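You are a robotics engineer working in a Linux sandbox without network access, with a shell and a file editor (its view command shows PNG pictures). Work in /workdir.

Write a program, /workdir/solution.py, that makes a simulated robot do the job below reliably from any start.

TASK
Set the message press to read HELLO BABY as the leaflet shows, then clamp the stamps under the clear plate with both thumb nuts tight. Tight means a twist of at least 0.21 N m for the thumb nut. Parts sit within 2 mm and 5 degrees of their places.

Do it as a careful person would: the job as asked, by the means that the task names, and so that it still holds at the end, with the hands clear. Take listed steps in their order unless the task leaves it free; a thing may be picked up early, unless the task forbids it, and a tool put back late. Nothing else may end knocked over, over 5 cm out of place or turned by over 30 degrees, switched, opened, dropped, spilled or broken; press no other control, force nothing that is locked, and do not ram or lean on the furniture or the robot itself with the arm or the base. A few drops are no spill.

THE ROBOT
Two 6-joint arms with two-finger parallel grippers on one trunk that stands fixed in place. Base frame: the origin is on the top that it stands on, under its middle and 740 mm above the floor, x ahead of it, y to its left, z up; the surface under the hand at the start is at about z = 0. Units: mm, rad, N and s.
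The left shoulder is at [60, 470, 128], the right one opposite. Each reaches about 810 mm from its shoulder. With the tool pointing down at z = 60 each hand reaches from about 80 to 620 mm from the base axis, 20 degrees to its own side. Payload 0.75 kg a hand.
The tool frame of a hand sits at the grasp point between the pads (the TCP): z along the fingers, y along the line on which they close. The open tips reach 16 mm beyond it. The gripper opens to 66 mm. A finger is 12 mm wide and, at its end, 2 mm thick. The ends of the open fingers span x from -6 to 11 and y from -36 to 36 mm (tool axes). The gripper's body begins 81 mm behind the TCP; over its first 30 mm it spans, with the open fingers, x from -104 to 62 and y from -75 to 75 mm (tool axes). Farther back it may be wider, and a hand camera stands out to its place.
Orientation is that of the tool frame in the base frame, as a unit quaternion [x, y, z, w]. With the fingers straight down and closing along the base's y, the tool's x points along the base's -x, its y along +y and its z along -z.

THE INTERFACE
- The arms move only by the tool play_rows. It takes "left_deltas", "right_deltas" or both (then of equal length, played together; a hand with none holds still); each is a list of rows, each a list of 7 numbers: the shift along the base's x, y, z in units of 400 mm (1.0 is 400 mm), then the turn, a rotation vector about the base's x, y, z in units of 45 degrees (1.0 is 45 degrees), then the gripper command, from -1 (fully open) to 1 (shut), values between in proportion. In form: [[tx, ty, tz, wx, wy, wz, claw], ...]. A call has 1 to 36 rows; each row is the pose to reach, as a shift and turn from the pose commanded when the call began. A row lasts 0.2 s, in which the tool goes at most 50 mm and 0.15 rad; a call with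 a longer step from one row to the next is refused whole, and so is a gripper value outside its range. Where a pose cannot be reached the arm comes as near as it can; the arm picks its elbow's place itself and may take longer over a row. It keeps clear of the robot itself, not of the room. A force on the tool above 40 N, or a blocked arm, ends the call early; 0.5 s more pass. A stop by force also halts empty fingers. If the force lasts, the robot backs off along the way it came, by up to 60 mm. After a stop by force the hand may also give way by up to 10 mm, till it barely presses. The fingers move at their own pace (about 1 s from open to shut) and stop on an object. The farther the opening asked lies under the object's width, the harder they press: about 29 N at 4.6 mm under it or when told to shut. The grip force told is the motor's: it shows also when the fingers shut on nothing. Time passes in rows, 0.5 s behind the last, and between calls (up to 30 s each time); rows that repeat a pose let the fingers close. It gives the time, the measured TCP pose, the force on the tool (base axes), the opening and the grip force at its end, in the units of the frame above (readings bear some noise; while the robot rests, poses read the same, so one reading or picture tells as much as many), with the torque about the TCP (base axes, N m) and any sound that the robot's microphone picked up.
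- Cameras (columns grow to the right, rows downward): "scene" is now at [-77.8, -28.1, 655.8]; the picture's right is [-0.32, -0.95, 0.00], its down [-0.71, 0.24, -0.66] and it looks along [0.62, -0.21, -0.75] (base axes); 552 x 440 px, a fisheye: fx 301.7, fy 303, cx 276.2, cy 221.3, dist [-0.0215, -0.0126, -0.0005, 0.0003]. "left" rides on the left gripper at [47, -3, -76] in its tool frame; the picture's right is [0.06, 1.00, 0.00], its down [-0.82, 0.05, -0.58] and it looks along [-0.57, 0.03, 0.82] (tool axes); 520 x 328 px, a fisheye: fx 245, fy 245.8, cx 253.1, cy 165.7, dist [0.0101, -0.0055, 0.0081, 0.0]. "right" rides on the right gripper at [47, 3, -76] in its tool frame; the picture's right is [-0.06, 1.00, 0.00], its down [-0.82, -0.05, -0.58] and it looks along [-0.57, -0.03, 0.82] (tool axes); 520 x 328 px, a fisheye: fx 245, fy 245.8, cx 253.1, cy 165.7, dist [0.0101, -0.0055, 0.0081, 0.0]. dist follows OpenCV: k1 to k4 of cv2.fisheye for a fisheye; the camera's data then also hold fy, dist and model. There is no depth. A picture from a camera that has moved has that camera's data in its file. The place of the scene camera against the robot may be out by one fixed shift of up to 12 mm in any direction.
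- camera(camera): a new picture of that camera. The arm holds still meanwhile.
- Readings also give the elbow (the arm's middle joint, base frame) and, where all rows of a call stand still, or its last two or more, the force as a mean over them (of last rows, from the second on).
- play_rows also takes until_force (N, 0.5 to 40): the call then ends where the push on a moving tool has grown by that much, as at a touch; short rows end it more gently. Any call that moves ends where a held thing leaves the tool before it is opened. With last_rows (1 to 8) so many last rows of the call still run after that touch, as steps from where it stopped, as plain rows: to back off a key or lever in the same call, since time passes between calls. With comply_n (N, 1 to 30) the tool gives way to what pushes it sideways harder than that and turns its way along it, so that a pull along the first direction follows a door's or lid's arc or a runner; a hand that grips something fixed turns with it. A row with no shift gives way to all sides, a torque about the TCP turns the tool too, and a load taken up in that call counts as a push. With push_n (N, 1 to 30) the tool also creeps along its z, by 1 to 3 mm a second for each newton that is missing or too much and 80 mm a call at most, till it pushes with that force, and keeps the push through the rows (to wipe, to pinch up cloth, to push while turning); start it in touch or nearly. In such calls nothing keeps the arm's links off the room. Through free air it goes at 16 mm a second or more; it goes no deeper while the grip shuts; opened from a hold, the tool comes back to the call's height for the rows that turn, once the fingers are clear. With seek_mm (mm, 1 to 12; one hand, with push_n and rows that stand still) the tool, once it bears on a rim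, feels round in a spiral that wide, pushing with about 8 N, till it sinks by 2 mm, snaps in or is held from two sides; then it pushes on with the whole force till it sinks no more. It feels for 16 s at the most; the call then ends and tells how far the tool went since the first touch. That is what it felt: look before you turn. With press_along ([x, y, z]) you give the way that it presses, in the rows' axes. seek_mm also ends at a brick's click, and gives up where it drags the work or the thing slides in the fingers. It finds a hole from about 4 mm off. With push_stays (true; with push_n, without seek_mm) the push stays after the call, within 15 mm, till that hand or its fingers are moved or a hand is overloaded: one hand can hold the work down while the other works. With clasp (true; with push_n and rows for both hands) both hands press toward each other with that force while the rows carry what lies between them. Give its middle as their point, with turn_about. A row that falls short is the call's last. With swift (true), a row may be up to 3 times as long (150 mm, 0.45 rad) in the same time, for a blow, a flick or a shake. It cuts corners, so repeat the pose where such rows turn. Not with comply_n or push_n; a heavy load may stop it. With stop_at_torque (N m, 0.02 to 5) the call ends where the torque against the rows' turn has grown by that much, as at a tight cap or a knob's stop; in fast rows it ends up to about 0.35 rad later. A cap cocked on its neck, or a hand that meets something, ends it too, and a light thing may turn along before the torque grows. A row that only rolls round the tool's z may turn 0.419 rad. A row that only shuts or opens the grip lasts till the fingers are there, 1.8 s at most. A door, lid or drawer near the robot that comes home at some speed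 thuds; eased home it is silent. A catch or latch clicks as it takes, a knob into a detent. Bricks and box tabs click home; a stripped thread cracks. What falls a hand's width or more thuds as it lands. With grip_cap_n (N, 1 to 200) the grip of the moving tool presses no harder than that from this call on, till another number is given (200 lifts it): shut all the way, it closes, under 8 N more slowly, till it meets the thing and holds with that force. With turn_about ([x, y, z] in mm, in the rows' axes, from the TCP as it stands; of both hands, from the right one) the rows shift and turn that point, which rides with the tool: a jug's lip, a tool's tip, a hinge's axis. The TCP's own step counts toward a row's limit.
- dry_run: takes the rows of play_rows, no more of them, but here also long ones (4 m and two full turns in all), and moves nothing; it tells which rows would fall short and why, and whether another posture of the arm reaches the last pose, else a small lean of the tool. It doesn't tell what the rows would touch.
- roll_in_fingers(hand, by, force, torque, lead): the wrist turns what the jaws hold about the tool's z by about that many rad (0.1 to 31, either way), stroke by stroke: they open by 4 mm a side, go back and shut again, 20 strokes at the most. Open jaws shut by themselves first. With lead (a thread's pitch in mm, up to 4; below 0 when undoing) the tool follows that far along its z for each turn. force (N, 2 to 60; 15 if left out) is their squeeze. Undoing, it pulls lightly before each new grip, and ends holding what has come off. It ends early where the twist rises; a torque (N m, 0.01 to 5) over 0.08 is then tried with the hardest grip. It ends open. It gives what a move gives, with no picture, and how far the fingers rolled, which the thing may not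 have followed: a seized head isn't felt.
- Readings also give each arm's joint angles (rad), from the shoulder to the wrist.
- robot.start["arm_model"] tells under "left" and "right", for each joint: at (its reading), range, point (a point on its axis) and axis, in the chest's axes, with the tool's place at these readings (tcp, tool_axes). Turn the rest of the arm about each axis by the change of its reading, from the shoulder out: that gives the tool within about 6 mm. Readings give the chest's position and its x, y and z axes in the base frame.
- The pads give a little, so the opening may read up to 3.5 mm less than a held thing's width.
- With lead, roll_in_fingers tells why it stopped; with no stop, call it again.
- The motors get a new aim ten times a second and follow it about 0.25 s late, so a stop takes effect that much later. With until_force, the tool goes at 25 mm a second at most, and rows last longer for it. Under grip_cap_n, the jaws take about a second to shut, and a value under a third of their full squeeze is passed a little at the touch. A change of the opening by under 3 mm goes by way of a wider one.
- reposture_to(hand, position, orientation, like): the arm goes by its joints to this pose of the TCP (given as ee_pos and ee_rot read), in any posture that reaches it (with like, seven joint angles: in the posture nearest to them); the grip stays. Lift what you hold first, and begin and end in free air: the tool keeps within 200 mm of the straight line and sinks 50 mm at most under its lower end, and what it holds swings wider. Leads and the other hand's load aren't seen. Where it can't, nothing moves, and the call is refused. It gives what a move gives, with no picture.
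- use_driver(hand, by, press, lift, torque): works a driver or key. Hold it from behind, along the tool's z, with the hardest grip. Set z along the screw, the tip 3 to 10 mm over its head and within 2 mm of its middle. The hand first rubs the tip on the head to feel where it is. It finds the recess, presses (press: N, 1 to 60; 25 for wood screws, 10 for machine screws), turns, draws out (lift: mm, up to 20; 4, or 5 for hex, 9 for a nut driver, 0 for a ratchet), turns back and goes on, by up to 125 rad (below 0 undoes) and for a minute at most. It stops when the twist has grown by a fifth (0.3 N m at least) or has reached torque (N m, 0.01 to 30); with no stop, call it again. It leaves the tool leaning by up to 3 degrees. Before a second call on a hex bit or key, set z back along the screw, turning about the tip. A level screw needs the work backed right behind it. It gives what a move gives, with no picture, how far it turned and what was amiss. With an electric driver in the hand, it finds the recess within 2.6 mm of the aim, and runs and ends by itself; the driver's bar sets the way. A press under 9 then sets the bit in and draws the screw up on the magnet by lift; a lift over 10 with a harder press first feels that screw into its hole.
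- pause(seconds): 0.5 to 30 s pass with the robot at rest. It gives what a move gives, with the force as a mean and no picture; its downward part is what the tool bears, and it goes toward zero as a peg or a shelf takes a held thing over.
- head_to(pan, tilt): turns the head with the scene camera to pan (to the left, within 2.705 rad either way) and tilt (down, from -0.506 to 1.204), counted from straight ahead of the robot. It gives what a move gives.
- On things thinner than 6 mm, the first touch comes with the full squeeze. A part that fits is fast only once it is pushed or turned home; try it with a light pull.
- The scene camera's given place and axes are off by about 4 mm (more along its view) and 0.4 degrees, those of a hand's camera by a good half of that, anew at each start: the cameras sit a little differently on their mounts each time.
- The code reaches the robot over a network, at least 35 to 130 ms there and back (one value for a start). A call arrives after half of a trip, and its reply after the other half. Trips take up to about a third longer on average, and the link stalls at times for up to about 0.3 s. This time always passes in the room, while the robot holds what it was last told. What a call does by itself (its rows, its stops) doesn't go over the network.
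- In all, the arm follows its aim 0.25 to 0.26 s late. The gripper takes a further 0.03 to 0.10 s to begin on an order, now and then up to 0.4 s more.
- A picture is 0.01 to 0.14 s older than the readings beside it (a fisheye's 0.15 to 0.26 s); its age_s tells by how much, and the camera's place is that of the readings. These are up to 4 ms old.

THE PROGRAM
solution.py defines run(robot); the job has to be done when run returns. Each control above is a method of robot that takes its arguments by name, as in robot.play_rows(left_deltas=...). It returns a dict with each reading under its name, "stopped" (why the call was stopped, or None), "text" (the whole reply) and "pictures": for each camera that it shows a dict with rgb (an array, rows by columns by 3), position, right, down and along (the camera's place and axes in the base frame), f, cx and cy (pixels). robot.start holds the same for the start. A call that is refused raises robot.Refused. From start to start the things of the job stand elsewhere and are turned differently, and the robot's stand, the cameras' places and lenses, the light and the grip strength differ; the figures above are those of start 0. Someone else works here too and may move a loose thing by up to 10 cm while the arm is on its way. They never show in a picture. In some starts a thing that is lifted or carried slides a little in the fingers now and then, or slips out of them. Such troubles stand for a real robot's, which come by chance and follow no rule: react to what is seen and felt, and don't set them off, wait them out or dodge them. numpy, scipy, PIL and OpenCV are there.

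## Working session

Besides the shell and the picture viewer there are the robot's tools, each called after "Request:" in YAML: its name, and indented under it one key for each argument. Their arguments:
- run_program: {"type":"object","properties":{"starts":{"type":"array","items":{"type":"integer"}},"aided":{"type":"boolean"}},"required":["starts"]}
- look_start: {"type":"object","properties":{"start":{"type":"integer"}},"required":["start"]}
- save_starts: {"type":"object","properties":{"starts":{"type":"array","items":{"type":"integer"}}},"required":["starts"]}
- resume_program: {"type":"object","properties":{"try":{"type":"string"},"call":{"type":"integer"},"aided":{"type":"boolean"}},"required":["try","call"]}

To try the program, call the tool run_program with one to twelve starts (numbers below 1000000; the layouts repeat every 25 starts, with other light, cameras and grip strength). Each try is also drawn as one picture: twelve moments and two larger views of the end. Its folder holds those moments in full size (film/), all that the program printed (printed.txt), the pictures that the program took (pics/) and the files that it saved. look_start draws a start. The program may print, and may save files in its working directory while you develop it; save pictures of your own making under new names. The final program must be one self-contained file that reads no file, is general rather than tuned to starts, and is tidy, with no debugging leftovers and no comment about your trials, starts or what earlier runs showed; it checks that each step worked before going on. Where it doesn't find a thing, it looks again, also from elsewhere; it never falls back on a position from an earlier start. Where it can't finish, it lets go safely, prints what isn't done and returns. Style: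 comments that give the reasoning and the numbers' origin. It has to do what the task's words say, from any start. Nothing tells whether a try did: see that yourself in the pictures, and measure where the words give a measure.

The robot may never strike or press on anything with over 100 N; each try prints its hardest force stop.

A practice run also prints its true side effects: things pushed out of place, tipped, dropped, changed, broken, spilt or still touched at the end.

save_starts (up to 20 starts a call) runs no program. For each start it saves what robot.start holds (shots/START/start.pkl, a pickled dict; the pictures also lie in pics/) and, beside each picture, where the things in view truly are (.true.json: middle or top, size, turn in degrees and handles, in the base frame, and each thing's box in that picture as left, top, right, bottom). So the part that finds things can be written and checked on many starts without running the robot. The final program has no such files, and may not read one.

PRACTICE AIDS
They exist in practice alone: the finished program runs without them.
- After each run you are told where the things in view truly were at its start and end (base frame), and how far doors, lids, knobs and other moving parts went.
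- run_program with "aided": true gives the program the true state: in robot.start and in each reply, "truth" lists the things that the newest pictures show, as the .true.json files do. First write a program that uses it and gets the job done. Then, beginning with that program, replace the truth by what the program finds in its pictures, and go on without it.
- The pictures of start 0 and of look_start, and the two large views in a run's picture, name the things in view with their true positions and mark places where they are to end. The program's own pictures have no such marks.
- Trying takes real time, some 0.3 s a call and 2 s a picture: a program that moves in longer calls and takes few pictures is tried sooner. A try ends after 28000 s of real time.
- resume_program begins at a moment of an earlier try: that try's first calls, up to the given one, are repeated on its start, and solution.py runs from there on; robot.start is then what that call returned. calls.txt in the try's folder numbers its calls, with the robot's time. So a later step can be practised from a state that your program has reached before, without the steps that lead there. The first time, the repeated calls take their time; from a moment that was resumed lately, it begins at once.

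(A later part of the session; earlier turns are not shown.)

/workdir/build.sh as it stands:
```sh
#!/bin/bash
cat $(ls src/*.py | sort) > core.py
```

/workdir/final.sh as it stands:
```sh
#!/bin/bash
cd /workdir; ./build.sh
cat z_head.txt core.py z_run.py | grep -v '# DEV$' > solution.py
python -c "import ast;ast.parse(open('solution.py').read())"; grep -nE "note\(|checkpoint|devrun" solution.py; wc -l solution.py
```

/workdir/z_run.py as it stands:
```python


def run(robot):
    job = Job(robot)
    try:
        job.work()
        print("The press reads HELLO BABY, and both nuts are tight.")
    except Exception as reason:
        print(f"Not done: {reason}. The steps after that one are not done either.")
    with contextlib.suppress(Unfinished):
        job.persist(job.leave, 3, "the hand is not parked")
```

```bash
cd /workdir && cat src/d_kin.py src/e_arm.py src/g_routes.py src/h_calibrate.py
```

```text
# ------------------------------------------------------------------ an arm's geometry

JOINTS = [0, 1, 3, 4, 5, 6]     # the readings list seven joints, of which the third is fixed


class Linkage:
    """Waist, shoulder, elbow and a roll-pitch-roll wrist, with the sizes of the robot's arm model."""

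    def __init__(self, model, chest):
        points = np.array(model["point"])[JOINTS] + chest
        self.limits = np.array(model["range"])[JOINTS]
        self.hand = float(np.sign(model["axis"][0][2]))
        self.shoulder = points[1]
        reach = points[2] - points[1]
        self.upper = np.linalg.norm(reach)
        self.crank = math.atan2((reach @ rot((0, 0, self.hand * model["at"][0])))[0], reach[2]) - model["at"][1]
        self.fore = np.linalg.norm(points[4] - points[2])
        self.tool = np.linalg.norm(np.array(model["tcp"]) + chest - points[4])

    def frames(self, q):
        """The frames behind the waist, shoulder, elbow, forearm roll and wrist, and the tool's."""
        s = self.hand
        steps = (pose(self.shoulder, rot((0, 0, s * q[0]))), pose(axes=rot((0, q[1], 0))),
                 pose(self.upper * np.array([math.sin(self.crank), 0, math.cos(self.crank)]), rot((0, q[2], 0))),
                 flat(0, 0, self.fore, s * q[3]), pose(axes=rot((0, q[4], 0))), flat(0, 0, self.tool, s * q[5]))
        return list(itertools.accumulate(steps, np.matmul))

    def forward(self, q):
        return self.frames(q)[-1]

    def jacobian(self, q):
        frames = self.frames(q)
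        axes = np.array([f[:3, 1] if i in (1, 2, 4) else self.hand * f[:3, 2] for i, f in enumerate(frames)])
        return np.c_[np.cross(axes, frames[-1][:3, 3] - np.array([f[:3, 3] for f in frames])), axes].T

    def backward(self, p):
        """Joint angles with the elbow up, or None beyond the arm's length."""
        x, y, z = p[:3, 3] - self.tool * p[:3, 2] - self.shoulder
        waist, out = math.atan2(y, x), math.hypot(x, y)
        length = math.hypot(out, z)
        cosine = (length ** 2 - self.upper ** 2 - self.fore ** 2) / (2 * self.upper * self.fore)
        if abs(cosine) >= 1:
            return None
        bend = math.acos(cosine)
        lift = math.atan2(out, z) - math.atan2(self.fore * math.sin(bend), self.upper + self.fore * cosine)
        wrist = (rot((0, 0, waist)) @ rot((0, lift + bend, 0))).T @ p[:3, :3]
        return np.array([self.hand * waist, lift - self.crank, bend + self.crank,
                         self.hand * math.atan2(wrist[1, 2], wrist[0, 2]), math.acos(np.clip(wrist[2, 2], -1, 1)),
                         self.hand * math.atan2(wrist[2, 1], -wrist[2, 0])])

    def loads(self, q):
        """Measures of the weight's lever on the upper arm, the forearm and the hand."""
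        frames = self.frames(q)
        lever = np.cross(frames[-1][:3, 2], UP)
        return np.array([math.sin(q[1] + self.crank), math.sin(q[1] + q[2]),
                         -self.hand * lever @ frames[3][:3, 2], -lever @ frames[4][:3, 1]])



# ------------------------------------------------------------------ moving a soft arm

FULL_OPENING = 66.0
ROW_MM, ROW_RAD = 42.0, 0.125       # a full step; the robot takes 50 mm and 0.15 rad a row
READING_ERROR = 1.3e-3              # the joints are read in steps of 1.5 mrad


class Arm:
    """One arm with its camera. Poses are where the tool truly is, as far as the camera has shown."""

    def __init__(self, robot, name):
        self.robot, self.name = robot, name
        self.link = Linkage(robot.start["arm_model"][name], np.array(robot.start["chest position"]))
        self.reply = robot.start
        self.q = self.reading()
        # A joint moves only once its aim leads it by this much (rad); the first guess is refined on the way.
        self.friction = np.array([4.2, 10.0, 8.5, 3.0, 3.0, 4.0]) * 1e-3
        self.way = np.zeros(6)
        self.doubt = np.array([np.full(6, 0.005 ** 2), np.zeros(6), (0.2 * self.friction) ** 2])
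        self.aim = self.aim_for(self.q, self.way)
        self.asked, self.touching = FULL_OPENING, False
        self.load, self.held = None, None       # what the fingers hold, and its pose in the tool's frame
        self.idle = [0.13]                      # twists read while the wrist rolled freely, in N m
        self.errors = np.zeros(10)
        self.base = np.eye(4)           # the robot's base frame on the scene camera's map
        self.mount = inverse(self.link.forward(self.q)) @ View(robot.start["pictures"][name]).pose

    def reading(self):
        return np.array(self.reply[self.name + "_joint angles"])[JOINTS]

    @property
    def opening(self):
        return self.reply[self.name + "_grip_width"]

    @property
    def pose(self):
        return self.pose_at(self.q)

    @property
    def held_up(self):
        """How far the hand stays above where it was sent, in mm."""
        return self.pose_at(self.reading())[2, 3] - self.pose[2, 3]

    @property
    def bears(self):
        """Whether the hand presses on something: on a free way down, the joints' friction reads as 4.5 N at most."""
        return self.reply[self.name + "_ft_force"][2] > 6

    @property
    def rolled(self):
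        return self.link.hand * self.q[5]

    @property
    def twist(self):
        """The torque against a clockwise roll, the wrist's own friction included."""
        return self.reply[self.name + "_moment"][2]

    @property
    def shoulder(self):
        return apply(self.base, self.link.shoulder)

    def bend(self, q):
        """True minus read joint angles: six offsets, and four gives that grow with the load."""
        (upper, fore, twist, hand), errors = self.link.loads(q), self.errors
        return errors[:6] + (0, errors[6] * upper + errors[7] * fore, errors[8] * (fore - 1), errors[9] * twist,
                             errors[9] * hand, 0)

    def pose_at(self, q):
        return self.base @ self.link.forward(q + self.bend(q))

    def takes(self, q, margin):
        """Whether q keeps a margin from the joints' limits, and from a straight elbow or wrist."""
        inside = np.all((q > self.link.limits[:, 0] + margin) & (q < self.link.limits[:, 1] - margin))
        return inside and q[2] - self.link.crank > 0.16 + 2 * margin and q[4] > 0.1 + 2 * margin and abs(q[3]) < 1.7

    def joints_for(self, p, margin=0.06):
        """The readings that put the tool at p, or None."""
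        q = self.link.backward(inverse(self.base) @ p)
        if q is None:
            return None
        q = q - self.bend(q)
        return q if self.takes(q, margin) else None

    def lead(self, q, way):
        """How much of each joint's friction its aim has to make up for; the shoulder's grows with its load."""
        return way * (1, 0.6 + 0.75 * abs(self.link.loads(q)[0]), 1, 1, 1, 1)

    def aim_for(self, q, way):
        """The command that holds the joints at q: against their sag, and against the friction of their last way."""
        upper, fore, twist, hand = self.link.loads(q)
        sag = np.array([0, 15 * upper + 7.5 * fore, 11 * fore, 8 * twist, 10 * hand, 0]) * 1e-3
        return self.link.forward(q - sag + self.friction * self.lead(q, way))

    def straight(self, start, p):
        """Joint path along a straight line of the tool, or None."""
        first = self.pose_at(start)
        shift, turn = p[:3, 3] - first[:3, 3], rotvec(p[:3, :3] @ first[:3, :3].T)
        count = 1 + int(max(np.linalg.norm(shift) / 15, np.linalg.norm(turn) / 0.1))
        path = [start]
        for share in np.arange(1, count + 1) / count:
            q = self.joints_for(pose(first[:3, 3] + share * shift, rot(share * turn) @ first[:3, :3]), 0.02)
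            if q is None or np.abs(q - path[-1]).max() > 0.6:
                return None
            path.append(q)
        return path[1:]

    def go(self, *poses, **options):
        """Moves in straight lines through the poses."""
        path = [self.q]
        for p in poses:
            part = self.straight(path[-1], p)
            if part is None:
                raise Trouble(f"the {self.name} arm does not reach {np.round(p[:3, 3])}")
            path += part
        self.follow(path, **options)

    def lower(self, p):
        """Comes down to p. Gives how far above it the hand stays, in mm.

        At its full length the arm may land 10 mm off, so it aims high and makes up the rest by its readings.
        """
        self.go(raised(p, 14))
        self.go(raised(p, 2), touching=True)
        for step in range(5):
            gap = (self.pose - p)[2, 3] + self.held_up
            note("  lower", gap, self.held_up, self.reply[self.name + "_ft_force"][2])  # DEV
            if gap < 1.2 or self.bears or step == 4:
                return gap
            self.go(raised(self.pose, -min(gap, 6)), touching=True)

    def follow(self, path, **options):
        """Moves along a joint path, easing in and out so that the joints do not swing past its end."""
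        frames = [self.link.forward(q) for q in path]
        steps = [to_twist(inverse(a) @ b) for a, b in zip(frames, frames[1:])]
        length = np.cumsum([0] + [1e-6 + max(np.linalg.norm(s[:3]) / ROW_MM, np.linalg.norm(s[3:]) / ROW_RAD)
                                  for s in steps])
        marks, step = [length[-1]], 0.06
        while marks[-1] > step:
            marks.append(marks[-1] - step)
            step = min(2.2 * step, 1, 0.3 + 0.5 * marks[-1])
        self.play([np.array([np.interp(mark, length, joint) for joint in np.transpose(path)]) for mark in marks[::-1]],
                  **options)

    def roll(self, angle, step, **options):
        """Rolls the wrist alone to this angle, counted clockwise from above, by up to step a row."""
        goal = np.r_[self.q[:5], self.link.hand * angle]
        self.play(np.linspace(self.q, goal, 2 + int(abs(angle - self.rolled) / step))[1:], rest=2, **options)

    def rows(self, aims):
        return {self.name + "_deltas": [[*map(float, (a[:3, 3] - self.aim[:3, 3]) / 400),
                                         *map(float, rotvec(a[:3, :3] @ self.aim[:3, :3].T) / (45 * DEG)),
                                         1 - 2 * self.asked / FULL_OPENING] for a in aims]}

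    def play(self, path, opening=None, touching=False, rest=1, **options):
        """Plays one row for each joint vector. With touching, the hand may be held back by what it meets."""
        self.asked = self.asked if opening is None else opening
        before, way_before, q, aims = self.q, self.way, self.q, [self.aim]
        for after in path:
            self.way = np.where(np.abs(after - q) > 2e-4, np.sign(after - q), self.way)
            q, last = after, aims[-1]
            step = to_twist(inverse(last) @ self.aim_for(q, self.way))
            most = 0.147 if np.abs(step[:5]).max() > 1e-6 else 0.415        # a pure roll may be faster
            parts = 1 + int(max(np.linalg.norm(step[:3]) / 49, np.linalg.norm(step[3:]) / most))
            aims += [last @ from_twist(step * (i + 1) / parts) for i in range(parts)]
        aims = aims[1:] + aims[-1:] * rest
        for first in range(0, len(aims), 36):
            self.reply = self.robot.play_rows(**self.rows(aims[first:first + 36]), **options)
            self.aim = aims[first:first + 36][-1]
            if self.reply["stopped"] or "out of reach" in self.reply["text"]:
                self.lose_track()
                raise Trouble(f"the {self.name} arm was stopped: {self.reply['stopped'] or 'out of reach'}")
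        self.touching = touching
        if touching:
            self.q = q
        else:
            self.settle(q, self.lead(q, self.way) - self.lead(before, way_before), np.linalg.norm(q - before))

    def settle(self, planned, turned, travel):
        """A Kalman filter for each joint weighs plan against reading, and learns the friction from reversals."""
        place, both, friction = self.doubt
        place = place + 2 * turned * both + turned ** 2 * friction + 0.0004 ** 2 + (0.006 * min(travel, 1)) ** 2
        both = both + turned * friction
        surprise, total = self.reading() - planned, place + READING_ERROR ** 2
        self.q = self.reading() + np.clip((place / total - 1) * surprise, -0.0025, 0.0025)
        self.friction = np.clip(self.friction - both / total * np.clip(surprise, -0.006, 0.006), 1e-3, 0.02)
        self.doubt = np.array([place - place ** 2 / total, both - place * both / total,
                               friction - both ** 2 / total + 0.0001 ** 2])
        self.aim = self.aim_for(self.q, self.way)

    def lose_track(self):
        """After a stop or one of the robot's own routines, the command lies near the readings."""
        self.q, self.way = self.reading(), np.zeros(6)
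        self.aim = self.aim_for(self.q, self.way)
        self.doubt[:2] = ((0.02 ** 2,), (0,))

    def grip(self, opening, **options):
        """Moves only the fingers; such a row lasts till they are there."""
        self.asked = opening
        row = [0.0] * 6 + [1 - 2 * opening / FULL_OPENING]
        self.reply = self.robot.play_rows(**{self.name + "_deltas": [row, row]}, **options)

    def look(self):
        """A picture of the hand's camera, placed by the joints and with the fingers masked."""
        view = View(self.robot.camera(camera=self.name)["pictures"][self.name])
        view.pose = self.pose_at(self.reading() if self.touching else self.q) @ self.mount
        self.mask_fingers(view, self.opening)
        return view

    def mask_fingers(self, view, opening):
        mask = np.zeros(view.grey.shape, np.uint8)
        for side in (1, -1):
            points = np.vstack([finger_slice(opening, side, back) for back in range(0, 60, 6)])
            outline = view.project(apply(inverse(self.mount), points))
            cv2.fillConvexPoly(mask, cv2.convexHull(outline.round().astype(np.int32)), 1)
        view.covered = view.covered | (cv2.dilate(mask, np.ones((7, 7), np.uint8)) > 0)


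# ------------------------------------------------------------------ ways through the room

TABLE = box(np.eye(4), (-2000, -2000, -100), (2000, 2000, 0))


def robot_boxes(arms):
    return moved(arms[0].base, MAST) + [b for arm in arms for b in moved(arm.base, base_boxes(arm.link.shoulder))]


class Space:
    """What one arm has to keep clear of: the given boxes, the table, the mast and its own base."""

    def __init__(self, arm, boxes, load=None):
        self.arm, self.load = arm, np.zeros((0, 3)) if load is None else load
        self.mast = moved(arm.base, MAST)
        self.boxes = boxes + [TABLE]
        self.body = robot_boxes([arm])
        # Ways lead 14 mm above all low things: a load that slips has then not far to fall.
        tops = [middle[2, 3] + np.abs(middle[2, :3]) @ half for middle, half in boxes]
        self.ceiling = 14 + max([top for top in tops if top < 100], default=50)

    def points(self, p, opening):
        return apply(p, np.vstack([hand_points(round(opening)), self.load]))

    def gaps(self, q, opening):
        """Clearance from the room, and from the robot itself, which counts the forearm (35 mm thick) too."""
        frames = self.arm.link.frames(q)
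        forearm = apply(self.arm.base, np.linspace(frames[2][:3, 3], frames[3][:3, 3], 12))
        points = self.points(self.arm.pose_at(q), opening)
        return clearance(points, self.boxes), min(clearance(points, self.body), clearance(forearm, self.mast) - 35)

    def aloft(self, q):
        """The way from q up over the low things; at the arm's full length it also draws in."""
        p = self.arm.pose_at(q)
        rise = self.ceiling - self.points(p, FULL_OPENING)[:, 2].min()
        if rise < 3:
            return []
        inward = unit((self.arm.shoulder - p[:3, 3]) * (1, 1, 0))
        for share in (0, 0.2, 0.5, 1):
            path = self.arm.straight(q, pose(rise * (UP + share * inward)) @ p)
            if path:
                return path
        return []

    def across(self, a, b):
        """Joint path along a straight line of the TCP, with the hand rolling evenly, or None."""
        first, last = self.arm.pose_at(a), self.arm.pose_at(b)
        count = 2 + int(max(np.linalg.norm(last[:3, 3] - first[:3, 3]) / 20, np.abs(b - a).max() / 0.12))
        path = []
        for share in np.arange(1, count) / count:
            q, between = a + share * (b - a), first + share * (last - first)
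            along = unit(between[:3, 2])
            side = unit(np.cross(along, (1, 0, 0)))
            found = self.arm.link.backward(inverse(self.arm.base) @ pose(
                between[:3, 3], np.array([np.cross(side, along), side, along]).T))
            if found is None:
                return None
            path.append(np.r_[(found - self.arm.bend(found))[:5], q[5]])
        return path + [b] if all(self.arm.takes(q, 0.02) for q in path) else None

    def swing(self, a, b):
        count = 2 + int(np.abs(b - a).max() / 0.06)
        return list(np.linspace(a, b, count)[1:])

    def drawn_in(self, q, radius, height):
        """The joints that hold the hand straight down, this far out in the direction that the arm has at q."""
        direction = self.arm.link.hand * q[0]
        place = apply(flat(*self.arm.link.shoulder[:2], height, direction), (radius, 0, 0))
        return np.r_[self.arm.link.backward(pose(place) @ hand_down(direction))[:5], q[5]]

    def route(self, goal, opening):
        """The shortest of a few ways to the joints goal that keeps well clear, or else the clearest.

        That is 12 mm from the room, and 30 mm from the robot, which may refuse to come nearer to itself.
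        The way comes in two legs: up and across, and down.
        """
        start = self.arm.q
        up, down = self.aloft(start), self.aloft(goal)
        a, b = ([start] + up)[-1], ([goal] + down)[-1]
        wanted = np.min([(13, 31), self.gaps(a, opening), self.gaps(b, opening)], axis=0) - 1
        stops = [[]] + [[self.drawn_in(q, radius, height) for q in ends] for radius, height in
                        ((400, 150), (320, 150), (400, 280), (280, 250))
                        for ends in ([a], [b], [np.r_[a[:5], b[5]]], [np.r_[b[:5], a[5]]], [a, b])]
        best = (-np.inf, None)
        for between, join in itertools.product(stops, (self.across, self.swing)):
            parts = [join(*ends) for ends in itertools.pairwise([a, *between, b])]
            if None in parts:
                continue
            middle = list(itertools.chain(*parts))
            least = np.min([self.gaps(q, opening) for q in middle], axis=0)
            best = max(best, (np.inf if all(least >= wanted) else least.min(), middle), key=lambda way: way[0])
            if best[0] == np.inf:
                break
        if best[0] < min(*wanted, 2):
            raise Trouble(f"no clear way for the {self.arm.name} arm")
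        return up + best[1], ([goal] + down)[-2::-1]

    def travel(self, p, opening=None):
        """The hand halts between the legs: the lagging joints would cut the corner and stick 10 mm off."""
        goal = self.arm.joints_for(p, 0.02)
        if goal is None:
            raise Trouble(f"the {self.arm.name} arm does not reach {np.round(p[:3, 3])}")
        width = self.arm.opening if opening is None else max(opening, self.arm.opening)
        for leg in filter(None, self.route(goal, width)):
            self.arm.follow([self.arm.q] + leg, opening=opening)

    def viewpoint(self, target, depth, yaws=range(0, 360, 45), leans=(0, 20, 35, -20)):
        """The handiest pose that has the target this far ahead of the open fingers, or None."""
        outward = unit((target - self.arm.shoulder) * (1, 1, 0))
        best = (np.inf, None)
        for yaw, lean in itertools.product(yaws, leans):
            p = pose(target, rot(np.cross(outward, UP) * lean * DEG)) @ hand_down(yaw * DEG) @ pose((10, 0, -depth))
            q = self.arm.joints_for(p, 0.1)
            if q is None:
                continue
            cost = leans.index(lean) * 2 + np.abs(q - self.arm.q).max()
            if cost < best[0] and min(self.gaps(q, FULL_OPENING)) > 20:
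                best = (cost, p)
        return best[1]


# ------------------------------------------------------------------ learning where an arm truly is

def seat_camera(arm):
    """The camera sits a few mm off its given place; the fingers in its first picture tell by how much."""
    view = View(arm.robot.start["pictures"][arm.name])
    fit = view.fit(finger_lines(arm.opening), inverse(arm.mount), spread(2.5, 0.004), (12, 8, 4, 2, 2))
    arm.mount = inverse(fit.pose)


def bracket_search(view, guess, doubt, seed):
    """Random search, with this covariance, for the pose that puts the press's four brackets on teal."""
    teal = np.log((view.rgb[..., 1] + 8) / (view.rgb[..., 0] + 8))
    teal = np.clip((teal - np.percentile(teal[~view.covered], 35)) / 0.1 - 1, 0, 1) * (view.grey > 45) * ~view.covered
    on = [(50, y, 18) for y in (80, 88, 96, 106)] + [(x, 106, 18) for x in (27, 34, 42)]
    off = [(36, 84, 20), (28, 92, 20), (50, 60, 18), (8, 106, 18), (68, 90, 8), (68, 115, 8), (40, 126, 8)]
    points = np.vstack([np.array(on + off) * (a, b, 1) for a in (1, -1) for b in (1, -1)])
    weights = np.tile([1] * len(on) + [-1] * len(off), 4)
    random, best, root = np.random.default_rng(seed), np.zeros(6), np.linalg.cholesky(doubt)
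    for narrowing, blur in ((1.2, 4), (0.7, 3), (0.4, 2.5), (0.25, 2), (0.15, 1.5), (0.1, 1.5)):
        draws = best + random.standard_normal((3000, 6)) * narrowing
        draws[0] = best
        errors = draws @ root.T
        pixels = view.project(apply(guess, points + np.cross(errors[:, None, 3:], points) + errors[:, None, :3]))
        found = view.sample(cv2.GaussianBlur(teal.astype(np.float32), (0, 0), blur), pixels) * view.shows(pixels)
        best = draws[np.argmax(found @ weights - 0.15 * (draws ** 2).sum(axis=1))]
    return guess @ from_twist(root @ best)


class Calibration:
    """Least squares for an arm's joint errors and for its base's place on the map, from fits of the press."""

    # The wrist's offsets make up most of the 2 to 6 degrees that the tool may be off; the gives come from its weight.
    USUAL = np.array([0, 0, 0, 0, 0, 0, 0.004, -0.003, -0.015, -0.003, 0, 0, 0])
    WIDTHS = np.array([0.018, 0.015, 0.015, 0.06, 0.04, 0.06, 0.005, 0.005, 0.005, 0.005, 7, 7, 0.01])
    SCATTER = np.linalg.inv(spread(0.7, 0.004))     # what the joints' steps and friction add to each fit's error

    def __init__(self, arm, press):
        self.arm, self.press, self.sightings = arm, press, []
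        self.values, self.doubt = self.USUAL, np.eye(13)
        self.set(self.values)

    def set(self, values):
        self.arm.errors = values[:10]
        self.arm.base = self.press @ flat(values[10], values[11], 0, values[12]) @ inverse(self.press)

    def miss(self, values, q, seen):
        """How far the press, as seen from the camera at q, lies from where these values would have it."""
        self.set(values)
        return to_twist(inverse(self.arm.pose_at(q) @ self.arm.mount @ seen) @ self.press)

    def misses(self, values):
        parts = [(values - self.USUAL) / self.WIDTHS]
        for q, fit in self.sightings:
            scatter = 4 * np.linalg.inv(fit.information + 1e-6 * np.eye(6)) + self.SCATTER
            miss = np.linalg.solve(np.linalg.cholesky(scatter), self.miss(values, q, fit.pose))
            parts.append(miss / (1 + miss @ miss / 40) ** 0.25)
        return np.concatenate(parts)

    def slopes(self, function):
        steps = np.array([function(self.values + 0.01 * step) for step in np.diag(self.WIDTHS)])
        return (steps - function(self.values)).T / 0.01

    def add(self, view):
        """Finds the press in a picture, as far off as the values are still in doubt, and learns from it."""
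        guess = inverse(view.pose) @ self.press
        slopes = self.slopes(lambda values: self.miss(values, self.arm.q, guess))
        doubt = slopes @ self.doubt @ slopes.T + 6 * self.SCATTER
        for seed in range(4):
            start = bracket_search(view, guess, doubt, seed)
            model = press_lines(inverse(start)[:3, 3])
            fit = view.fit(model, guess, np.linalg.inv(4 * doubt), (8, 4, 2, 2), start=start)
            note("calibrate", self.arm.name, seed, fit.quality, fit.count, to_twist(inverse(guess) @ fit.pose))  # DEV
            if fit.quality > 0.55 and fit.count > 80:
                self.sightings.append((self.arm.q, fit))
                break
        for _ in range(6):
            slopes = self.slopes(self.misses)
            self.doubt = np.linalg.inv(slopes.T @ slopes)
            self.values = self.values - self.doubt @ slopes.T @ self.misses(self.values) * self.WIDTHS
        self.set(self.values)


def calibrate(arm, press, boxes):
    """Looks at the press with the hand turned and leaning in several ways, till five pictures fit well."""
    calibration, side = Calibration(arm, press), math.copysign(1, arm.shoulder[1])
    for yaw, lean, depth in ((-80, 0, 135), (-170, 0, 110), (-110, 15, 100), (-40, 22, 100), (20, -10, 85),
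                             (-135, 15, 130), (60, 10, 110), (-90, 0, 150), (0, 20, 140)):
        space = Space(arm, boxes)
        p = space.viewpoint(apply(press, (0, 10 * side, DECK)), depth, [side * yaw], (lean, lean + 14, lean + 28))
        if p is not None and len(calibration.sightings) < 5:
            space.travel(p, FULL_OPENING)
            calibration.add(arm.look())
    note("errors", arm.errors * 1e3, arm.base[:2, 3], arm.friction * 1e3)  # DEV
    if len(calibration.sightings) < 3:
        raise Trouble(f"the {arm.name} hand's camera does not find the press")
```

```bash
cd /workdir && ./final.sh && awk 'length>120' solution.py | wc -l && python -m pyflakes solution.py 2>/dev/null; cp solution.py final_041.py; rm -rf src_041; cp -r src src_041; md5sum solution.py
```

```text
2147 solution.py
0
6f5a408423b85136ac9e746b1584ea5a  solution.py
```

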